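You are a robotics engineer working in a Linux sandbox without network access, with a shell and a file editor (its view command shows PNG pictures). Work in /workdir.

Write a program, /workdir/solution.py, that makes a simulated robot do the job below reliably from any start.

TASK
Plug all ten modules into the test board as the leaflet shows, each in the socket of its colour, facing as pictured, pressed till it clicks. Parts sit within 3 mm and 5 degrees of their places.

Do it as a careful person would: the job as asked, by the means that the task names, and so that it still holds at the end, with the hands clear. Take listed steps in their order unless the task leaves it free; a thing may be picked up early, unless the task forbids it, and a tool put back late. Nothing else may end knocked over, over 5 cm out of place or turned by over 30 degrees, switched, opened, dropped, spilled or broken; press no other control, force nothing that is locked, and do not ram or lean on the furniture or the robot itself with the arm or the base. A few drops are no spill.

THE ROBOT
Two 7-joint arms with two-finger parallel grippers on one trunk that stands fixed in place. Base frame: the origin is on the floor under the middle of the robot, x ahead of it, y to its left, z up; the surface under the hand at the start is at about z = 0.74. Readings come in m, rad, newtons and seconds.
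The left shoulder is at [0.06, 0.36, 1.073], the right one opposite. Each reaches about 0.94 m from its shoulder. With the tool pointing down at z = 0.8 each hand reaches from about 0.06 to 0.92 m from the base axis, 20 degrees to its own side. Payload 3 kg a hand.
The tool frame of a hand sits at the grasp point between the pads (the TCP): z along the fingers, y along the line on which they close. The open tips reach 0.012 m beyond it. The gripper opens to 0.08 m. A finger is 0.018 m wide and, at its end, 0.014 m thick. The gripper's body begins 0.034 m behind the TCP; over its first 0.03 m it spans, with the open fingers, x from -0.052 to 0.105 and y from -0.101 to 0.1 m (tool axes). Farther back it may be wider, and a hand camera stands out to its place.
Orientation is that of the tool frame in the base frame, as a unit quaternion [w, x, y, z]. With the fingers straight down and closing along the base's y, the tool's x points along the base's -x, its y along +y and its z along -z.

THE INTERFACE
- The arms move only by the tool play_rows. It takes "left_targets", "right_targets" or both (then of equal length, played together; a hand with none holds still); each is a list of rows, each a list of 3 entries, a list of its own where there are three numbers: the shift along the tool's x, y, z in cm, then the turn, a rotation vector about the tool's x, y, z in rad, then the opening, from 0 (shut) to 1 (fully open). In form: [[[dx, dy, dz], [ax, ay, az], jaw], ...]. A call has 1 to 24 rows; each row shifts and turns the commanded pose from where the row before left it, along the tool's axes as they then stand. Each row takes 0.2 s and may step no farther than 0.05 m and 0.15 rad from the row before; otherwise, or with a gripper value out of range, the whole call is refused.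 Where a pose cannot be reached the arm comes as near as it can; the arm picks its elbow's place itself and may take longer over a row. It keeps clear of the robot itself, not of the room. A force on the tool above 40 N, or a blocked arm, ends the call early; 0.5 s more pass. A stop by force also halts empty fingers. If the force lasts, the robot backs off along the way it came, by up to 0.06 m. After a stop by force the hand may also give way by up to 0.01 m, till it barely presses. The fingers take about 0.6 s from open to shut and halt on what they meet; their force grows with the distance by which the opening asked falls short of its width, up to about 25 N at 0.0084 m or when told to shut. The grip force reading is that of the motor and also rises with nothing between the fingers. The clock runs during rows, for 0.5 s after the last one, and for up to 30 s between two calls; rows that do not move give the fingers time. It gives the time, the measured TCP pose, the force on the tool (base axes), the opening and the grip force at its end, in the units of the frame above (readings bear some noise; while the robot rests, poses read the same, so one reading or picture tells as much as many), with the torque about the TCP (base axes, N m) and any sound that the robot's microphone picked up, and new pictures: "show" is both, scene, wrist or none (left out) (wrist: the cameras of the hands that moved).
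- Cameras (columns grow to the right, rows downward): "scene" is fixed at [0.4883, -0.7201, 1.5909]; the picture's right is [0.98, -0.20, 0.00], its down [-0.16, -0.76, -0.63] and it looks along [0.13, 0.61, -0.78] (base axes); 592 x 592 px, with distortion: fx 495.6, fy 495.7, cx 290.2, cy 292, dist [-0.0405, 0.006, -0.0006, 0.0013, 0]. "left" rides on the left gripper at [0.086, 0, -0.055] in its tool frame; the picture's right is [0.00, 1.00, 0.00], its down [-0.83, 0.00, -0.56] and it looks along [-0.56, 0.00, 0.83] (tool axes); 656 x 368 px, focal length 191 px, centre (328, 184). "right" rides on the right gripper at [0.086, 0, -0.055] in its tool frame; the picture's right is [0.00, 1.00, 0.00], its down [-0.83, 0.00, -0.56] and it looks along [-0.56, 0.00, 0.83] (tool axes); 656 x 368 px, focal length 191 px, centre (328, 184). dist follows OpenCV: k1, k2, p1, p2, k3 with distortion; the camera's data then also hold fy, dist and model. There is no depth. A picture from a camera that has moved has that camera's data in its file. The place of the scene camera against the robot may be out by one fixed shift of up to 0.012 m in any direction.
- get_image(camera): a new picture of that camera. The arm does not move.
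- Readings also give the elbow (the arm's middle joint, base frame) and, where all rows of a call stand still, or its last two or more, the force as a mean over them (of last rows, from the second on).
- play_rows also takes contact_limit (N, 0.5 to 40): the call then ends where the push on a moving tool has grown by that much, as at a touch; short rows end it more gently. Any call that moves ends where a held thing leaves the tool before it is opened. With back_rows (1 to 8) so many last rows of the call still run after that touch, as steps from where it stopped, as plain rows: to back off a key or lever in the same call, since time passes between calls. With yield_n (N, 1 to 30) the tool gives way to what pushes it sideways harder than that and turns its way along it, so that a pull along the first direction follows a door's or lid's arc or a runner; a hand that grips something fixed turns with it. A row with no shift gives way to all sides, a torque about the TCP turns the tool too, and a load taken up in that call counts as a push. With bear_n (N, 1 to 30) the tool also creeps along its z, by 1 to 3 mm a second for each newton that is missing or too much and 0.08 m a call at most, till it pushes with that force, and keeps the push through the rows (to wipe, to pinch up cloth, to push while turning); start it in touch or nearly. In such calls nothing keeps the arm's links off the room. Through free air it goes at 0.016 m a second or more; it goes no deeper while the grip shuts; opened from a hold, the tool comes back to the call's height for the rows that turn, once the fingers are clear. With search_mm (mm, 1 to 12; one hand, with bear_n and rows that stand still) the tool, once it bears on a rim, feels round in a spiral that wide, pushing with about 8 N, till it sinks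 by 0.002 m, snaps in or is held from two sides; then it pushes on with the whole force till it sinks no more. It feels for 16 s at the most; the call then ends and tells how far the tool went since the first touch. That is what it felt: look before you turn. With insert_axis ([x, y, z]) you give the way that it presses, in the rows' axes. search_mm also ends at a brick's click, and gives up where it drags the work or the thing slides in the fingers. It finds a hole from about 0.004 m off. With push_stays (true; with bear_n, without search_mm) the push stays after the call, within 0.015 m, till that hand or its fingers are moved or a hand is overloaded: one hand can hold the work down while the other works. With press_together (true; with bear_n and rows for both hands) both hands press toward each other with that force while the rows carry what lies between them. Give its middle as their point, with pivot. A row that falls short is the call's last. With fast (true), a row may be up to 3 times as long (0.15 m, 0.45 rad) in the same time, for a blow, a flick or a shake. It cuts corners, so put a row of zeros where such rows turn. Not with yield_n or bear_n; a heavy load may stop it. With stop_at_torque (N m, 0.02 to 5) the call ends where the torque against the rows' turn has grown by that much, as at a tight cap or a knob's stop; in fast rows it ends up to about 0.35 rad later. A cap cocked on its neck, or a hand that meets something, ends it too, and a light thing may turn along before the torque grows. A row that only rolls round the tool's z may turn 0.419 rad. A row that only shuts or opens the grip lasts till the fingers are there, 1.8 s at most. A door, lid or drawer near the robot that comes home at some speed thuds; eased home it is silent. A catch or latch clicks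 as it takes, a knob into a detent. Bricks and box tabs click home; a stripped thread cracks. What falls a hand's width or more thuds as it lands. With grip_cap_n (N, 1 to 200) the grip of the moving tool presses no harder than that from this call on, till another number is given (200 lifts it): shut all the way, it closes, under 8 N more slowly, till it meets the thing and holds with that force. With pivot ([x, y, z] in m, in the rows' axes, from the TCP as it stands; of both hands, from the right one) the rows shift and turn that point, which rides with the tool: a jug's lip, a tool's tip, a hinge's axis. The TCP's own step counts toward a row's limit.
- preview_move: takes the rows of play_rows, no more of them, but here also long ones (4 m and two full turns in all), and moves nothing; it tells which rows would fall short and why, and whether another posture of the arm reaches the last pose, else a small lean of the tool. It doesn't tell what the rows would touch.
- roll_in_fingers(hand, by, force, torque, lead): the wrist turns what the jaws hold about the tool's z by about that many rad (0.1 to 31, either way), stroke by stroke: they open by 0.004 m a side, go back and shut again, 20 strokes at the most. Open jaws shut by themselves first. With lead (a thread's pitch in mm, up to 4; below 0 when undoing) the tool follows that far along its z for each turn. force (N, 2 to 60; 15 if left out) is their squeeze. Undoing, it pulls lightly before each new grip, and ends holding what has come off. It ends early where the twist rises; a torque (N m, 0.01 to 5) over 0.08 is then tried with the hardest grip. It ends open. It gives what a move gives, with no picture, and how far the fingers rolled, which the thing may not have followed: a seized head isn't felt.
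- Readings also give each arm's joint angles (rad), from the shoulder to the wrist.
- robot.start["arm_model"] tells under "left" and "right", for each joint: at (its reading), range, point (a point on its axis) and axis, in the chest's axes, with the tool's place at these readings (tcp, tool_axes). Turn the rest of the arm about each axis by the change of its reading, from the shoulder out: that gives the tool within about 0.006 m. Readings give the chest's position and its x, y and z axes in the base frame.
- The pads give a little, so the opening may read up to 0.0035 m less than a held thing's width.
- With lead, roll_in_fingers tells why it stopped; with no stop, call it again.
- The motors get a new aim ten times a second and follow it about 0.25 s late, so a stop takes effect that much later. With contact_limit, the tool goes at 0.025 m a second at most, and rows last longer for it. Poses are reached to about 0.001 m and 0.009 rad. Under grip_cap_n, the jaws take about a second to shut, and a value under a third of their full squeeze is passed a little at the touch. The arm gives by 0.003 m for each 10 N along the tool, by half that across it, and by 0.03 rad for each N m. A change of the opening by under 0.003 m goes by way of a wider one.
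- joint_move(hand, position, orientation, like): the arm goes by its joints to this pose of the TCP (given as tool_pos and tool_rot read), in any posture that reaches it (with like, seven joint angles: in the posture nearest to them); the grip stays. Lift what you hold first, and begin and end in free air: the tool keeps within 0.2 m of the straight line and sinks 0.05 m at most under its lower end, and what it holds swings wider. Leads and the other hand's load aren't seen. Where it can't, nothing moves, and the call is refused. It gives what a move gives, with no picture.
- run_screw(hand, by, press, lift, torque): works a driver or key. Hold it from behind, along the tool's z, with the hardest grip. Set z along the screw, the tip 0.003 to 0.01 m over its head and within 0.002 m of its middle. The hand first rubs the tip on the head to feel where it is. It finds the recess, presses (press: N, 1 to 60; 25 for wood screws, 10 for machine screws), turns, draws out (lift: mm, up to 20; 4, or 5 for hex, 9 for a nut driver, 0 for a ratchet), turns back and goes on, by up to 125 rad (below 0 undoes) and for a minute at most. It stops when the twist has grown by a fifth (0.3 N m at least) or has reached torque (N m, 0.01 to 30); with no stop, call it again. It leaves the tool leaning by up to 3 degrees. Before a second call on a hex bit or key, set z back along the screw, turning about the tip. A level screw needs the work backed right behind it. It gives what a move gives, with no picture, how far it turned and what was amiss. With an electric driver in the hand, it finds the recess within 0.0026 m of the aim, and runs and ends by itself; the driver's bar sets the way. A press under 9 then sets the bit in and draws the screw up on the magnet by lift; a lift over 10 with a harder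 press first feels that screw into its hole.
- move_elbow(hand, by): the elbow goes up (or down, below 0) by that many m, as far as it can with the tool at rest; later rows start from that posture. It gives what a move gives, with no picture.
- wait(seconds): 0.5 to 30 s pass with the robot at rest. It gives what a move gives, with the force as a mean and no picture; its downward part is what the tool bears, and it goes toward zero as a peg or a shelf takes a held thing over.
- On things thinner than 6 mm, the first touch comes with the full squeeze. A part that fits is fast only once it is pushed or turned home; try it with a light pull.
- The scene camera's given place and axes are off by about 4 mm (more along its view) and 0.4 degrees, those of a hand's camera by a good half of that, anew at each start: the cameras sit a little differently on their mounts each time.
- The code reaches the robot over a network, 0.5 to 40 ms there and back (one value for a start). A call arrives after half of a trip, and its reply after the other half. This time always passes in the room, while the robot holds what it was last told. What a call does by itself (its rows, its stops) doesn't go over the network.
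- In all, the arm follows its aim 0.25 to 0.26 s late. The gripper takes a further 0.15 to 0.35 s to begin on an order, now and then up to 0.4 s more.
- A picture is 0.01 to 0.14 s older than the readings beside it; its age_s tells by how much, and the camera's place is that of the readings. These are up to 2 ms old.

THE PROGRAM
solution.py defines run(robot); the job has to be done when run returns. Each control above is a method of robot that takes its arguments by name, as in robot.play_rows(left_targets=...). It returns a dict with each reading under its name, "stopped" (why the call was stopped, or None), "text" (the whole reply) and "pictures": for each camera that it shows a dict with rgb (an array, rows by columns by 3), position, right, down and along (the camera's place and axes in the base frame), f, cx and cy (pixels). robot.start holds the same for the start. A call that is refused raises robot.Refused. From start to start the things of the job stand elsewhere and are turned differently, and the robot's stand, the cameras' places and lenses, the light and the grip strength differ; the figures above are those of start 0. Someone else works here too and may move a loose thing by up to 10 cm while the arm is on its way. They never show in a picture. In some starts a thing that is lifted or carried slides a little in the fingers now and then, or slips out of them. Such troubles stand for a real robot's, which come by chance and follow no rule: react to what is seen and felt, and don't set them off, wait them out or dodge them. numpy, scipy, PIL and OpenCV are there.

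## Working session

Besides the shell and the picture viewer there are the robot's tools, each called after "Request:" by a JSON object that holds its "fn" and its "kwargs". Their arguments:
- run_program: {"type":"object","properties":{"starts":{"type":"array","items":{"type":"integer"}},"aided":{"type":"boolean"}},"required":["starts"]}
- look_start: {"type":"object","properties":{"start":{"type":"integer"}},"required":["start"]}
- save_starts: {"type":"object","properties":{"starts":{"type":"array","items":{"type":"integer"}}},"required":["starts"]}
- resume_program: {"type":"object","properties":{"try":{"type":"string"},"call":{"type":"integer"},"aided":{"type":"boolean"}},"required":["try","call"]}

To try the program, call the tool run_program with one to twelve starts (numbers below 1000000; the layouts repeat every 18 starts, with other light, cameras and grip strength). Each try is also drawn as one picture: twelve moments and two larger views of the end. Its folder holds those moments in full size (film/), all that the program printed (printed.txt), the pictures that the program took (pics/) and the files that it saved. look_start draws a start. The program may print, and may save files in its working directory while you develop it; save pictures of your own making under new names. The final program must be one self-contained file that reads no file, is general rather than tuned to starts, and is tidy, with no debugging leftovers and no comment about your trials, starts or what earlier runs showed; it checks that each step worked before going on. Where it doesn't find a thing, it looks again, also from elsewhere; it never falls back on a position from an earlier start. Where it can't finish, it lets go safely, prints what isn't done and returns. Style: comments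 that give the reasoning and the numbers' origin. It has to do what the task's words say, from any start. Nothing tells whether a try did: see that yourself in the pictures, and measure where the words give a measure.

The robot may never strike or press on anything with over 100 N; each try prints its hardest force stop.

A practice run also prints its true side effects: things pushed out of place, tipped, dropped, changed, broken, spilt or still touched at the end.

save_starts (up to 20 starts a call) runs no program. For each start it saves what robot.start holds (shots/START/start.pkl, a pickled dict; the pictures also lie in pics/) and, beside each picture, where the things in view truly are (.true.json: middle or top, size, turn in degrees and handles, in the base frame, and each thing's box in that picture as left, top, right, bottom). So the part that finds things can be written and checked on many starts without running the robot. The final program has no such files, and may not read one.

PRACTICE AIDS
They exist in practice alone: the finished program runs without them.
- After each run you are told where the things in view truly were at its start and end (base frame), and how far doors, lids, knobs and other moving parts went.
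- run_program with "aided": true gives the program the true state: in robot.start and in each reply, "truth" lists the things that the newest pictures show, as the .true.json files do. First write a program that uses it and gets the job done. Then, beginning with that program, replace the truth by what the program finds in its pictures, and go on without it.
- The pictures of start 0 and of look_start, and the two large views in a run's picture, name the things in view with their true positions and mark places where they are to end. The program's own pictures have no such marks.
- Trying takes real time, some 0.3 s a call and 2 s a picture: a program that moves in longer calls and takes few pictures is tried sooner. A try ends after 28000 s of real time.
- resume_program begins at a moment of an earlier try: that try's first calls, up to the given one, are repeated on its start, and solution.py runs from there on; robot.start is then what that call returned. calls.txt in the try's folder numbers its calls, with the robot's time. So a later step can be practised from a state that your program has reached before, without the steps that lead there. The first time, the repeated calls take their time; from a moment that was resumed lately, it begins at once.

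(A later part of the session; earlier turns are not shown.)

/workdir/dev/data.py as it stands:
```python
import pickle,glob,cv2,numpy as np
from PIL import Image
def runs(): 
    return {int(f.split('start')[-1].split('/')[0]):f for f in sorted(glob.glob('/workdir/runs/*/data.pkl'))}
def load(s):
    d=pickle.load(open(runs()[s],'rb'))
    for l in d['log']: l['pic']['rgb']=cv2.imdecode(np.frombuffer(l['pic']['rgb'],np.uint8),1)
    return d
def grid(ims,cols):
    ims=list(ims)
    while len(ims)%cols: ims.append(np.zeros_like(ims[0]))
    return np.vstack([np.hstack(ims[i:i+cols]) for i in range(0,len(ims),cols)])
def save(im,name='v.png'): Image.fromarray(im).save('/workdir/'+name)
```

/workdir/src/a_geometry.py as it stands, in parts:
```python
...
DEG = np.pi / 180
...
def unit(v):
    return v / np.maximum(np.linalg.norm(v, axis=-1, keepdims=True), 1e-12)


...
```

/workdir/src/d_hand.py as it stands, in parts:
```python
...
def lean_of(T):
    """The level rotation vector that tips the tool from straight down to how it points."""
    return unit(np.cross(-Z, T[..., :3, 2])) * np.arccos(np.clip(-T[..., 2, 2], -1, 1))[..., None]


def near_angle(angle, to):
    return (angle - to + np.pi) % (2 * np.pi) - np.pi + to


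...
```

View /workdir/v.png

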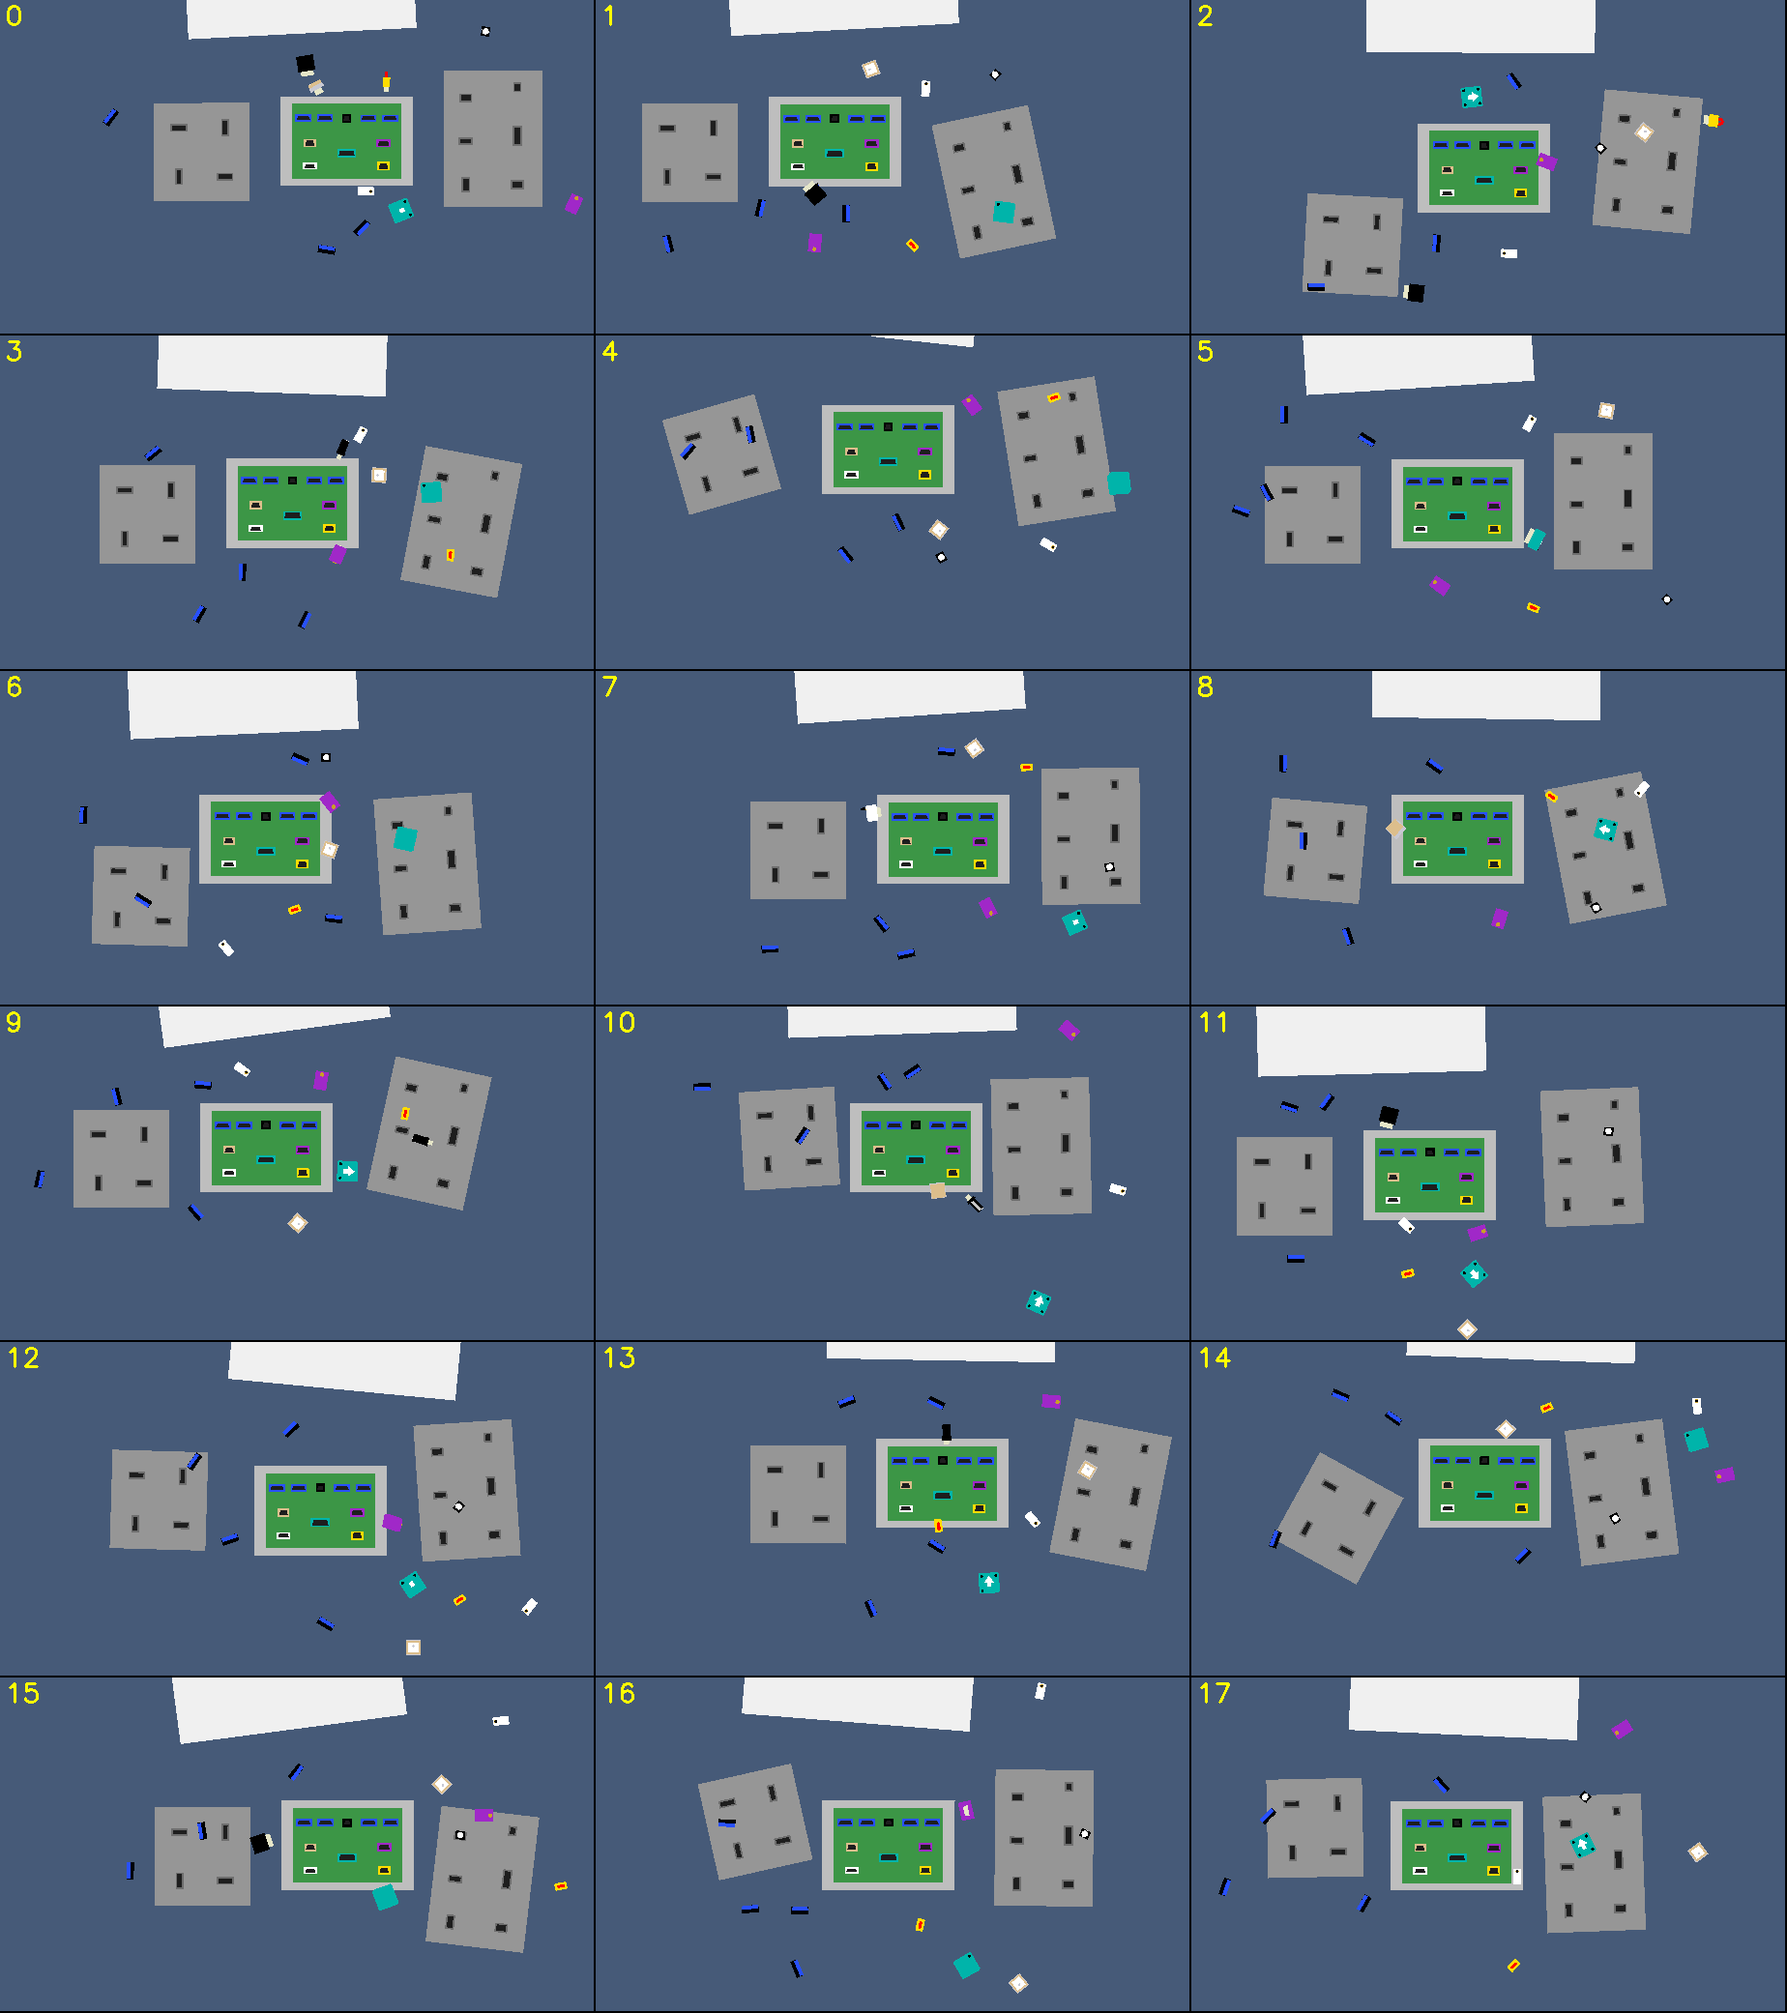

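```bash
cd /workdir/dev; cat > am.py <<'EOF'
from env import *
d=load(108); m=d['start']['arm_model']
for side in ('left','right'):
    for i in range(7): print(side,i+1,m[side]['at'][i],m[side]['range'][i],m[side]['point'][i],m[side]['axis'][i])
    print(m[side]['tcp'],m[side]['tool_axes'])
print(d['start'].keys())
EOF
python am.py; cat ../runs/007_start11/printed.txt | head -80
```

```text
left 1 0.13823 [-2.86234, 2.86234] [0.06, 0.36, 0.0] [0.0, 0.0, -1.0]
left 2 0.02339 [-1.72788, 1.72788] [0.06, 0.36, 0.0] [0.1377, 0.9905, 0.0]
left 3 0.08849 [-2.86234, 2.86234] [0.0673, 0.359, 0.3159] [-0.0232, 0.0032, -0.9997]
left 4 2.00626 [0.10472, 3.03687] [0.1477, 0.3405, 0.314] [0.2246, 0.9745, -0.0021]
left 5 -0.00227 [-2.86234, 2.86234] [0.5188, 0.2547, 0.2179] [-0.8735, 0.2023, 0.4428]
left 6 1.11212 [-0.57596, 3.12414] [0.5188, 0.2547, 0.2179] [0.2256, 0.9742, 0.0]
left 7 0.22759 [-3.64774, 2.07694] [0.6045, 0.2349, 0.1109] [0.0, 0.0, 1.0]
[0.6045, 0.2349, 0.0109] [[-1.0, 0.0, 0.0], [0.0, 1.0, 0.0], [0.0, 0.0, -1.0]]
right 1 0.06964 [-2.86234, 2.86234] [0.06, -0.36, 0.0] [0.0, 0.0, 1.0]
right 2 -0.08063 [-1.72788, 1.72788] [0.06, -0.36, 0.0] [-0.0696, 0.9976, 0.0]
right 3 0.05184 [-2.86234, 2.86234] [0.0346, -0.3618, 0.315] [-0.0803, -0.0056, 0.9968]
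right 4 2.26998 [0.10472, 3.03687] [0.1162, -0.3518, 0.3216] [-0.121, 0.9926, -0.0042]
right 5 0.00506 [-2.86234, 2.86234] [0.4743, -0.3088, 0.1661] [0.8089, 0.0962, -0.58]
right 6 0.95208 [-0.57596, 3.12414] [0.4743, -0.3088, 0.1661] [-0.1181, 0.993, 0.0]
right 7 0.11833 [-3.64774, 2.07694] [0.5617, -0.2984, 0.0591] [0.0001, 0.0, -1.0]
[0.5617, -0.2984, -0.0409] [[-1.0, -0.0001, -0.0001], [-0.0001, 1.0, 0.0], [0.0001, 0.0, -1.0]]
dict_keys(['stopped', 'text', 't', 'left_tool_pos', 'left_tool_rot', 'left_contact_force', 'left_torque', 'left_gripper_width', 'left_gripper_force', 'left_joint angles', 'left_elbow', 'right_tool_pos', 'right_tool_rot', 'right_contact_force', 'right_torque', 'right_gripper_width', 'right_gripper_force', 'right_joint angles', 'right_elbow', 'chest position', 'chest axes', 'truth', 'arm_model'])
right move [ 0.45 -0.45  1.05] err mm [-2.9  2.6 -0.9] deg [ 0.23 -0.11  0.  ] t 2.4 F [0.1, 0.1, 0.0] w 0.0802
===== blue
left move [0.506 0.357 0.84 ] err mm [ 1.3  0.7 -0.1] deg [-0.11  0.    0.  ] t 3.7 F [-0.5, -0.2, 0.1] w 0.056
left move [0.506 0.357 0.81 ] err mm [ 0.9  0.6 -0.9] deg [-0.16  0.    0.08] t 6.7 F [0.2, -0.2, -0.5] w 0.056
left move [0.506 0.357 0.764] err mm [0.7 0.9 0.8] deg [-0.08 -0.08 -0.08] t 8.2 F [0.2, -0.1, -0.5] w 0.056
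left move [0.506 0.357 0.764] err mm [0.6 0.9 0.7] deg [-0.08 -0.08 -0.08] t 10.2 F [0.5, 0.1, 1.2] w 0.0116
   >> t: 10.2 | left_tool_pos: [0.5066, 0.3579, 0.7647] | left_contact_force: [0.5, 0.1, 1.2] | left_mean force: [0.0, 0.17, 0.08] | left_torque: [0.02, -0.03, -0.02] | left_gripper_width: 0.0116 | left_gripper_force: 31.2
left move [0.506 0.357 0.84 ] err mm [-0.5  2.1  0.4] deg [-0.08 -0.08 -0.08] t 11.3 F [-0.3, 0.5, -0.4] w 0.0116
left move [0.7029 0.1902 0.84  ] err mm [ 0.6 -0.9  1. ] deg [-0.    0.16 -0.1 ] t 16.7 F [0.2, 1.0, 0.2] w 0.0116
left move [0.7029 0.1902 0.7945] err mm [ 0.3 -1.8 -0.4] deg [-0.08  0.08  0.06] t 18.4 F [-0.3, -0.1, 0.1] w 0.0116
   >> t: 20.7 | left_tool_pos: [0.7033, 0.1896, 0.7875] | left_contact_force: [0.2, -0.6, -0.3] | left_torque: [-0.05, -0.02, -0.01] | left_gripper_width: 0.0116 | left_gripper_force: 30.7 | stopped in row 9 (left hand): the force on the tool changed by as much as was asked; the commanded pose now lies on the row's line, as far along as the tool got
   >> t: 24.8 | left_tool_pos: [0.7032, 0.1892, 0.7812] | left_contact_force: [-0.3, 0.2, 1.4] | left_mean force: [-1.04, 0.29, 8.41] | left_torque: [0.0, 0.0, 0.03] | left_gripper_width: 0.0116 | left_gripper_force: 31.6 | the left tool went since the first touch: [-0.0001, -0.0001, -0.0056] | heard: snap | stopped in row 8 (left hand): it sank and bears again, or is held from two sides; the commanded pose is now the measured one
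   >> t: 27.0 | left_tool_pos: [0.7035, 0.1891, 0.781] | left_contact_force: [-12.3, 4.7, 26.2] | left_mean force: [-11.21, 3.93, 24.19] | left_torque: [0.0, 0.17, 0.03] | left_gripper_width: 0.0116 | left_gripper_force: 30.7
   >> t: 28.0 | left_tool_pos: [0.7035, 0.1891, 0.781] | left_contact_force: [-12.0, 4.1, 26.7] | left_mean force: [-12.63, 4.29, 26.36] | left_torque: [0.05, 0.2, 0.0] | left_gripper_width: 0.0116 | left_gripper_force: 30.6
   >> t: 28.9 | left_tool_pos: [0.7034, 0.1891, 0.7811] | left_contact_force: [-0.7, 0.1, 0.5] | left_torque: [0.02, 0.04, -0.03] | left_gripper_width: 0.0116 | left_gripper_force: 30.8 | stopped in row 2 (left hand): the force on the tool changed by as much as was asked; the commanded pose now lies on the row's line, as far along as the tool got
left move [0.7034 0.1891 0.7811] err mm [-0.4  0.2  0.8] deg [0. 0. 0.] t 30.8 F [0.1, 0.4, -0.7] w 0.0216
   >> t: 30.8 | left_tool_pos: [0.703, 0.1893, 0.7819] | left_contact_force: [0.1, 0.4, -0.7] | left_mean force: [0.07, 0.04, 0.03] | left_torque: [0.0, -0.04, -0.03] | left_gripper_width: 0.0216 | left_gripper_force: 0.1
left move [0.7034 0.1891 0.8411] err mm [-1.9 -2.  -0.1] deg [0. 0. 0.] t 31.7 F [-0.4, 0.4, 0.0] w 0.0216
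===== teal
left move [0.478 0.028 0.84 ] err mm [0.2 1.3 1.6] deg [-0.05 -0.36 -0.08] t 34.1 F [0.0, 0.1, 0.3] w 0.0558
left move [0.478 0.028 0.81 ] err mm [0.4 0.3 0.2] deg [-0.11  0.3  -0.57] t 36.4 F [0.0, 1.2, 0.4] w 0.0558
left move [0.478 0.028 0.762] err mm [-0.4 -0.3 -1. ] deg [-0.11  0.3  -0.16] t 38.0 F [0.0, 0.3, -0.9] w 0.0558
left move [0.478 0.028 0.762] err mm [-0.3 -0.3 -1. ] deg [-0.06  0.15 -0.16] t 39.7 F [0.2, 0.5, -0.6] w 0.0355
   >> t: 39.7 | left_tool_pos: [0.4777, 0.0277, 0.761] | left_contact_force: [0.2, 0.5, -0.6] | left_mean force: [-0.02, 0.06, -0.08] | left_torque: [-0.02, 0.0, -0.01] | left_gripper_width: 0.0355 | left_gripper_force: 30.1
left move [0.478 0.028 0.84 ] err mm [-0.1 -0.9 -2.1] deg [-0.06  0.15 -0.16] t 40.9 F [-0.2, -0.6, -0.5] w 0.0355
left move [0.6392 0.1095 0.84  ] err mm [0.6 1.8 0. ] deg [ 0.24 -0.08 -0.1 ] t 45.2 F [0.5, 0.5, -0.6] w 0.0355
left move [0.6392 0.1095 0.7925] err mm [-1.3  1.2  0.9] deg [ 0.24 -0.08 -0.26] t 46.9 F [0.2, 0.5, 0.4] w 0.0355
   >> t: 54.8 | left_tool_pos: [0.6378, 0.1099, 0.7812] | left_contact_force: [-0.3, -0.7, 0.7] | left_mean force: [0.17, -0.02, 7.59] | left_torque: [-0.01, 0.02, 0.01] | left_gripper_width: 0.0355 | left_gripper_force: 31.4 | the left tool went since the first touch: [-0.0004, -0.0005, -0.0036] | stopped in row 8 (left hand): it sank and bears again, or is held from two sides; the commanded pose is now the measured one
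   >> t: 56.9 | left_tool_pos: [0.638, 0.1098, 0.7774] | left_contact_force: [-10.2, 5.5, 26.7] | left_mean force: [-9.07, 4.56, 22.72] | left_torque: [0.04, 0.26, -0.01] | left_gripper_width: 0.0355 | left_gripper_force: 31.3 | heard: snap
   >> t: 58.0 | left_tool_pos: [0.638, 0.1098, 0.7774] | left_contact_force: [-9.9, 5.1, 26.4] | left_mean force: [-10.23, 5.38, 25.63] | left_torque: [0.07, 0.25, -0.02] | left_gripper_width: 0.0355 | left_gripper_force: 31.2
   >> t: 58.8 | left_tool_pos: [0.6379, 0.1098, 0.7774] | left_contact_force: [-0.6, -0.6, 0.8] | left_torque: [-0.02, 0.06, 0.02] | left_gripper_width: 0.0355 | left_gripper_force: 30.8 | stopped in row 2 (left hand): the force on the tool changed by as much as was asked; the commanded pose now lies on the row's line, as far along as the tool got
left move [0.6379 0.1098 0.7774] err mm [0. 0. 0.] deg [0. 0. 0.] t 60.2 F [-0.7, -1.2, 0.3] w 0.0455
   >> t: 60.2 | left_tool_pos: [0.6379, 0.1098, 0.7774] | left_contact_force: [-0.7, -1.2, 0.3] | left_mean force: [-0.01, 0.04, -0.11] | left_torque: [0.0, -0.02, -0.01] | left_gripper_width: 0.0455 | left_gripper_force: 0.1
left move [0.6379 0.1098 0.8374] err mm [-0.2  0.4  0.9] deg [0. 0. 0.] t 61.1 F [-0.6, -0.7, -0.7] w 0.0455
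===== beige
left move [0.375 0.041 0.84 ] err mm [ 3.1 -1.7 -3.6] deg [ 0.09 -0.48  0.01] t 63.1 F [-0.3, 0.0, 0.0] w 0.0556
left move [0.375 0.041 0.81 ] err mm [-1.4  0.8  1.7] deg [-0.07  0.41  0.23] t 64.2 F [-0.1, 0.5, -0.2] w 0.0556
left move [0.375 0.041 0.76 ] err mm [-3.2  0.8  1.9] deg [-0.07  0.41 -0.03] t 65.8 F [0.1, 0.4, 0.6] w 0.0556
left move [0.375 0.041 0.76 ] err mm [-3.2  0.8  1.9] deg [-0.07  0.41 -0.03] t 67.3 F [-0.5, 0.1, -0.5] w 0.0255
   >> t: 67.3 | left_tool_pos: [0.3718, 0.0418, 0.7619] | left_contact_force: [-0.5, 0.1, -0.5] | left_mean force: [-0.02, 0.12, -0.22] | left_torque: [-0.01, -0.01, -0.02] | left_gripper_width: 0.0255 | left_gripper_force: 31.1
left move [0.375 0.041 0.84 ] err mm [-5.4  1.2 -0.1] deg [-0.07  0.41 -0.03] t 68.5 F [-0.3, 0.6, 0.1] w 0.0
STOP stopped in row 1 (left hand): the held thing left the tool; the commanded pose is now the measured one
left move [0.6571 0.1775 0.84  ] err mm [-2.866e+02 -1.347e+02  1.000e-01] deg [ 0.08  0.08 42.07] t 69.2 F [-0.5, 0.3, 0.0] w 0.0
left move [0.6571 0.1775 0.7905] err mm [-1.3  0.3 -0.6] deg [0.08 0.24 0.14] t 73.8 F [0.1, 0.3, 0.2] w 0.0
   >> t: 76.9 | left_tool_pos: [0.6552, 0.178, 0.7771] | left_contact_force: [-0.3, -0.8, 0.2] | left_torque: [0.0, -0.03, -0.01] | left_gripper_width: 0.0 | left_gripper_force: 24.7 | stopped in row 13 (left hand): the force on the tool changed by as much as was asked; the commanded pose now lies on the row's line, as far along as the tool got
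   >> t: 92.7 | left_tool_pos: [0.652, 0.1757, 0.777] | left_contact_force: [-1.2, -1.5, 1.5] | left_mean force: [-0.85, 0.14, 8.03] | left_torque: [-0.04, -0.02, 0.0] | left_gripper_width: 0.0136 | left_gripper_force: 0.0 | the left tool went since the first touch: [-0.0033, -0.0021, 0.0] | stops so far: 1, the hardest at 40 N | stopped in row 8 (left hand): the force on the tool passed its limit at 40 N (the readings are from after the stop); the commanded pose is now the measured one
   >> t: 94.9 | left_tool_pos: [0.6521, 0.1761, 0.777] | left_contact_force: [-12.0, 4.1, 28.2] | left_mean force: [-10.78, 4.12, 25.15] | left_torque: [-0.05, 0.13, 0.0] | left_gripper_width: 0.0001 | left_gripper_force: 0.1 | stops so far: 1, the hardest at 40 N
   >> t: 95.9 | left_tool_pos: [0.6521, 0.1761, 0.777] | left_contact_force: [-12.9, 5.1, 29.9] | left_mean force: [-12.2, 4.36, 29.1] | left_torque: [-0.02, 0.14, 0.02] | left_gripper_width: 0.0001 | left_gripper_force: 0.1 | stops so far: 1, the hardest at 40 N
   >> t: 96.7 | left_tool_pos: [0.6522, 0.1761, 0.777] | left_contact_force: [0.2, 0.9, 2.1] | left_torque: [-0.02, 0.01, -0.01] | left_gripper_width: 0.0001 | left_gripper_force: 0.1 | stops so far: 1, the hardest at 40 N | stopped in row 1 (left hand): the force on the tool changed by as much as was asked; the commanded pose now lies on the row's line, as far along as the tool got
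left move [0.6522 0.1761 0.777 ] err mm [0.1 0.  0. ] deg [ 0.08 -0.08 -0.  ] t 98.1 F [-0.7, -0.3, -0.1] w 0.0101
   >> t: 98.1 | left_tool_pos: [0.6523, 0.1761, 0.777] | left_contact_force: [-0.7, -0.3, -0.1] | left_mean force: [-0.14, 0.08, 0.41] | left_torque: [0.0, -0.03, 0.03] | left_gripper_width: 0.0101 | left_gripper_force: 0.1 | stops so far: 1, the hardest at 40 N
left move [0.6522 0.1761 0.837 ] err mm [-0.4 -0.1 -2.7] deg [ 0.08 -0.08 -0.  ] t 99.0 F [1.0, 1.1, 0.1] w 0.0101
===== purple
left move [0.553 0.021 0.84 ] err mm [ 0.5 -3.2 -2.4] deg [ 0.1  -0.24 -0.08] t 100.6 F [0.1, 0.7, -0.8] w 0.0553
left move [0.553 0.021 0.81 ] err mm [ 0.9 -2.6 -1. ] deg [-0.04 -0.25 -0.02] t 101.6 F [-0.7, -0.1, 0.7] w 0.0553
STOP stopped in row 4 (left hand): the force on the tool passed its limit at 40 N (the readings are from after the stop); the commanded pose is now the measured one
left move [0.553 0.021 0.76 ] err mm [ 1.2 -0.7  7.6] deg [-0.02 -0.41 -0.18] t 103.0 F [-1.8, 0.9, 3.5] w 0.0552
left move [0.5542 0.0203 0.7676] err mm [-0.1 -0.4  0.5] deg [-0.05  0.32 -0.02] t 104.6 F [-0.4, -0.1, -0.1] w 0.0215
   >> t: 104.6 | left_tool_pos: [0.5541, 0.0199, 0.7681] | left_contact_force: [-0.4, -0.1, -0.1] | left_mean force: [-0.23, 0.2, 0.44] | left_torque: [0.02, 0.02, 0.01] | left_gripper_width: 0.0215 | left_gripper_force: 30.8 | stops so far: 2, the hardest at 40 N
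left move [0.553 0.021 0.84 ] err mm [0.9 0.1 1.2] deg [-0.05  0.32 -0.02] t 105.8 F [0.3, -0.4, -0.9] w 0.0209
left move [0.6589 0.042  0.84  ] err mm [5.6 1.8 1. ] deg [-0.33  0.32  0.14] t 106.9 F [-0.3, 0.1, 0.1] w 0.0209
left move [0.6589 0.042  0.7905] err mm [-2.4 -1.2  4. ] deg [ 0.08 -0.4  -0.26] t 108.7 F [-0.3, 0.2, 9.1] w 0.0209
   >> t: 116.0 | left_tool_pos: [0.6576, 0.0408, 0.7893] | left_contact_force: [0.6, -0.1, 0.9] | left_mean force: [-0.16, -0.06, 8.26] | left_torque: [-0.01, -0.01, -0.01] | left_gripper_width: 0.0209 | left_gripper_force: 31.1 | the left tool went since the first touch: [0.0011, 0.0, -0.0052] | heard: snap | stops so far: 2, the hardest at 40 N | stopped in row 8 (left hand): it sank and bears again, or is held from two sides; the commanded pose is now the measured one
   >> t: 118.1 | left_tool_pos: [0.6576, 0.04, 0.7871] | left_contact_force: [-13.3, 6.7, 28.7] | left_mean force: [-10.38, 5.43, 23.27] | left_torque: [0.03, 0.24, 0.02] | left_gripper_width: 0.0209 | left_gripper_force: 30.9 | stops so far: 2, the hardest at 40 N
   >> t: 119.2 | left_tool_pos: [0.6576, 0.04, 0.7871] | left_contact_force: [-13.1, 6.0, 28.5] | left_mean force: [-13.14, 5.94, 28.37] | left_torque: [0.06, 0.25, 0.05] | left_gripper_width: 0.0209 | left_gripper_force: 30.5 | stops so far: 2, the hardest at 40 N
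   >> t: 120.0 | left_tool_pos: [0.6575, 0.04, 0.7872] | left_contact_force: [0.8, 0.0, 0.3] | left_torque: [-0.03, 0.02, 0.01] | left_gripper_width: 0.0209 | left_gripper_force: 30.8 | stops so far: 2, the hardest at 40 N | stopped in row 2 (left hand): the force on the tool changed by as much as was asked; the commanded pose now lies on the row's line, as far along as the tool got
left move [0.6575 0.04   0.7872] err mm [ 0.6  0.9 -0.1] deg [0. 0. 0.] t 121.6 F [0.2, -0.2, 0.0] w 0.0309
   >> t: 121.6 | left_tool_pos: [0.6581, 0.0409, 0.7871] | left_contact_force: [0.2, -0.2, 0.0] | left_mean force: [-0.32, -0.45, 0.13] | left_torque: [0.01, 0.01, -0.02] | left_gripper_width: 0.0309 | left_gripper_force: 0.0 | stops so far: 2, the hardest at 40 N
left move [0.6575 0.04   0.8472] err mm [-0.1  0.7 -0.7] deg [0. 0. 0.] t 122.5 F [-0.5, 0.4, -0.5] w 0.0309
===== white
left move [0.567 0.153 0.84 ] err mm [ 1.   0.3 -1.5] deg [-0.22 -0.29 -0.01] t 123.9 F [-0.6, 0.4, -0.2] w 0.0557
left move [0.567 0.153 0.81 ] err mm [ 1.5  1.7 -1.3] deg [ 0.05 -0.11 -0.33] t 125.0 F [-0.3, -0.3, 0.2] w 0.0557
left move [0.567 0.153 0.761] err mm [3.5 2.1 6.4] deg [-0.34 -0.65 -0.23] t 126.6 F [-5.6, 2.6, 14.3] w 0.0549
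left move [0.5705 0.1551 0.7674] err mm [ 2.8 -2.8  1.2] deg [-0.11 -0.05  0.29] t 127.7 F [4.5, -1.4, 15.0] w 0.0133
   >> t: 127.7 | left_tool_pos: [0.5733, 0.1523, 0.7686] | left_contact_force: [4.5, -1.4, 15.0] | left_mean force: [4.86, -2.85, 13.67] | left_torque: [-0.09, -0.09, 0.0] | left_gripper_width: 0.0133 | left_gripper_force: 30.9 | stops so far: 2, the hardest at 40 N
left move [0.567 0.153 0.84 ] err mm [-0.2 -2.2 -5.9] deg [0.09 0.66 0.29] t 128.9 F [0.0, -0.7, 0.4] w 0.0132
left move [0.6144 0.1769 0.84  ] err mm [-2.6  0.7  0.1] deg [ 0.57 -0.08 -0.43] t 130.7 F [-0.7, -0.7, -0.1] w 0.0132
left move [0.6144 0.1769 0.7915] err mm [-1.7  1.4  1.3] deg [ 0.49 -0.32 -0.43] t 132.5 F [-1.1, 0.5, 5.8] w 0.0133
   >> t: 133.5 | left_tool_pos: [0.6127, 0.1782, 0.793] | left_contact_force: [0.6, 0.4, 0.9] | left_torque: [-0.02, -0.02, 0.0] | left_gripper_width: 0.0133 | left_gripper_force: 30.6 | stops so far: 2, the hardest at 40 N | stopped in row 2 (left hand): the force on the tool changed by as much as was asked; the commanded pose now lies on the row's line, as far along as the tool got
   >> t: 139.4 | left_tool_pos: [0.6146, 0.1807, 0.7854] | left_contact_force: [-0.4, 0.0, 0.7] | left_mean force: [-0.76, 0.37, 7.57] | left_torque: [-0.02, -0.04, 0.03] | left_gripper_width: 0.0132 | left_gripper_force: 31.3 | the left tool went since the first touch: [0.0018, 0.0029, -0.0075] | heard: snap | stops so far: 2, the hardest at 40 N | stopped in row 8 (left hand): it sank and bears again, or is held from two sides; the commanded pose is now the measured one
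```

```bash
cd /workdir/dev; cat > am2.py <<'EOF'
from env import *
def across(v,axis): return unit(v-axis*(v*axis).sum(-1,keepdims=True))
def posture(T,sign,it=3):
    sh=np.array([0.06,0.36*sign,1.073]); x,z=T[...,:3,0],T[...,:3,2]
    top=T[...,:3,3]-0.207*z-sh; forearm=top
    for _ in range(it):
        out=top-0.088*across(forearm,z); d=np.linalg.norm(out,axis=-1,keepdims=True)
        dip=np.arccos(np.clip((d*d+0.393**2-0.327**2)/(2*d*0.393),-1,1))+12*DEG
        forearm=np.cos(dip)*out/d+np.sin(dip)*across(-Z,out/d)
    side=-across(forearm,z)
    roll=sign*np.arctan2((np.cross(x,side)*z).sum(-1),(x*side).sum(-1))
    return 0.719-d[...,0],np.arccos((forearm*z).sum(-1)),roll
R=[]
for s in runs():
    d=pickle.load(open(runs()[s],'rb'))
    for l in d['log']:
        sign=1 if l['side']=='left' else -1; j=l['joints']; T=l['pose']
        sp,b,r=posture(T,sign); sp0,b0,r0=posture(T,sign,1)
        back=np.array([0.06,0.36*sign,1.073])-(T[:3,3]-0.207*T[:3,2]); side=across(back,T[:3,2]); x,z=T[:3,0],T[:3,2]
        r00=sign*np.arctan2(np.cross(x,side)@z,x@side)
        R.append([np.linalg.norm(lean_of(T))/DEG,j[2],j[4],j[5],b,near_angle(r,j[6])-j[6],near_angle(r00,j[6])-j[6],sp])
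R=np.array(R); print(len(R))
for lo,hi in((0,5),(5,30),(30,60)):
    m=(R[:,0]>=lo)&(R[:,0]<hi); print(lo,m.sum(),'j3',np.percentile(abs(R[m,1]),[50,90,100]).round(2),'bend err',np.percentile(abs(R[m,4]-R[m,3]),[50,90,100]).round(2),'roll err',np.percentile(abs(R[m,5]),[50,90,99,100]).round(2),'old',np.percentile(abs(R[m,6]),[50,90,99,100]).round(2))
print(R[np.argsort(-abs(R[:,5]))[:12]].round(2))
EOF
python am2.py
```

```text
1143
0 980 j3 [0.52 2.34 2.84] bend err [0.05 0.25 0.58] roll err [0.22 0.52 0.76 0.86] old [0.22 0.52 0.75 0.85]
5 115 j3 [0.61 2.47 2.54] bend err [0.15 0.33 0.57] roll err [0.29 0.68 1.14 1.3 ] old [0.37 0.75 0.86 0.9 ]
30 48 j3 [1.85 2.18 2.24] bend err [0.11 0.5  0.75] roll err [0.51 1.04 1.15 1.16] old [0.46 0.58 0.66 0.69]
[[20.1   1.94  1.08  0.68  0.5   1.3   0.73  0.32]
 [40.15  1.97  1.15  0.53  0.46  1.16  0.58  0.06]
 [24.81  2.48  0.5   0.18  0.31  1.16  0.37  0.21]
 [40.21  1.97  1.15  0.53  0.47  1.15  0.57  0.06]
 [39.74  1.95  1.2   0.55  0.44  1.11  0.57  0.05]
 [40.21  1.96  1.16  0.55  0.46  1.07  0.55  0.05]
 [25.17  2.41  0.58  0.28  0.37  1.07  0.42  0.18]
 [25.02  2.52  0.34  0.16  0.31  1.06  0.26  0.21]
 [40.03  1.96  1.16  0.55  0.46  1.06  0.54  0.04]
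 [24.54  2.54  0.32  0.15  0.3   1.03  0.24  0.21]
 [40.13  0.76 -0.97  0.33  0.24 -1.03 -0.54  0.05]
 [39.98  2.09  1.08  0.48  0.39  0.98  0.5   0.03]]
```

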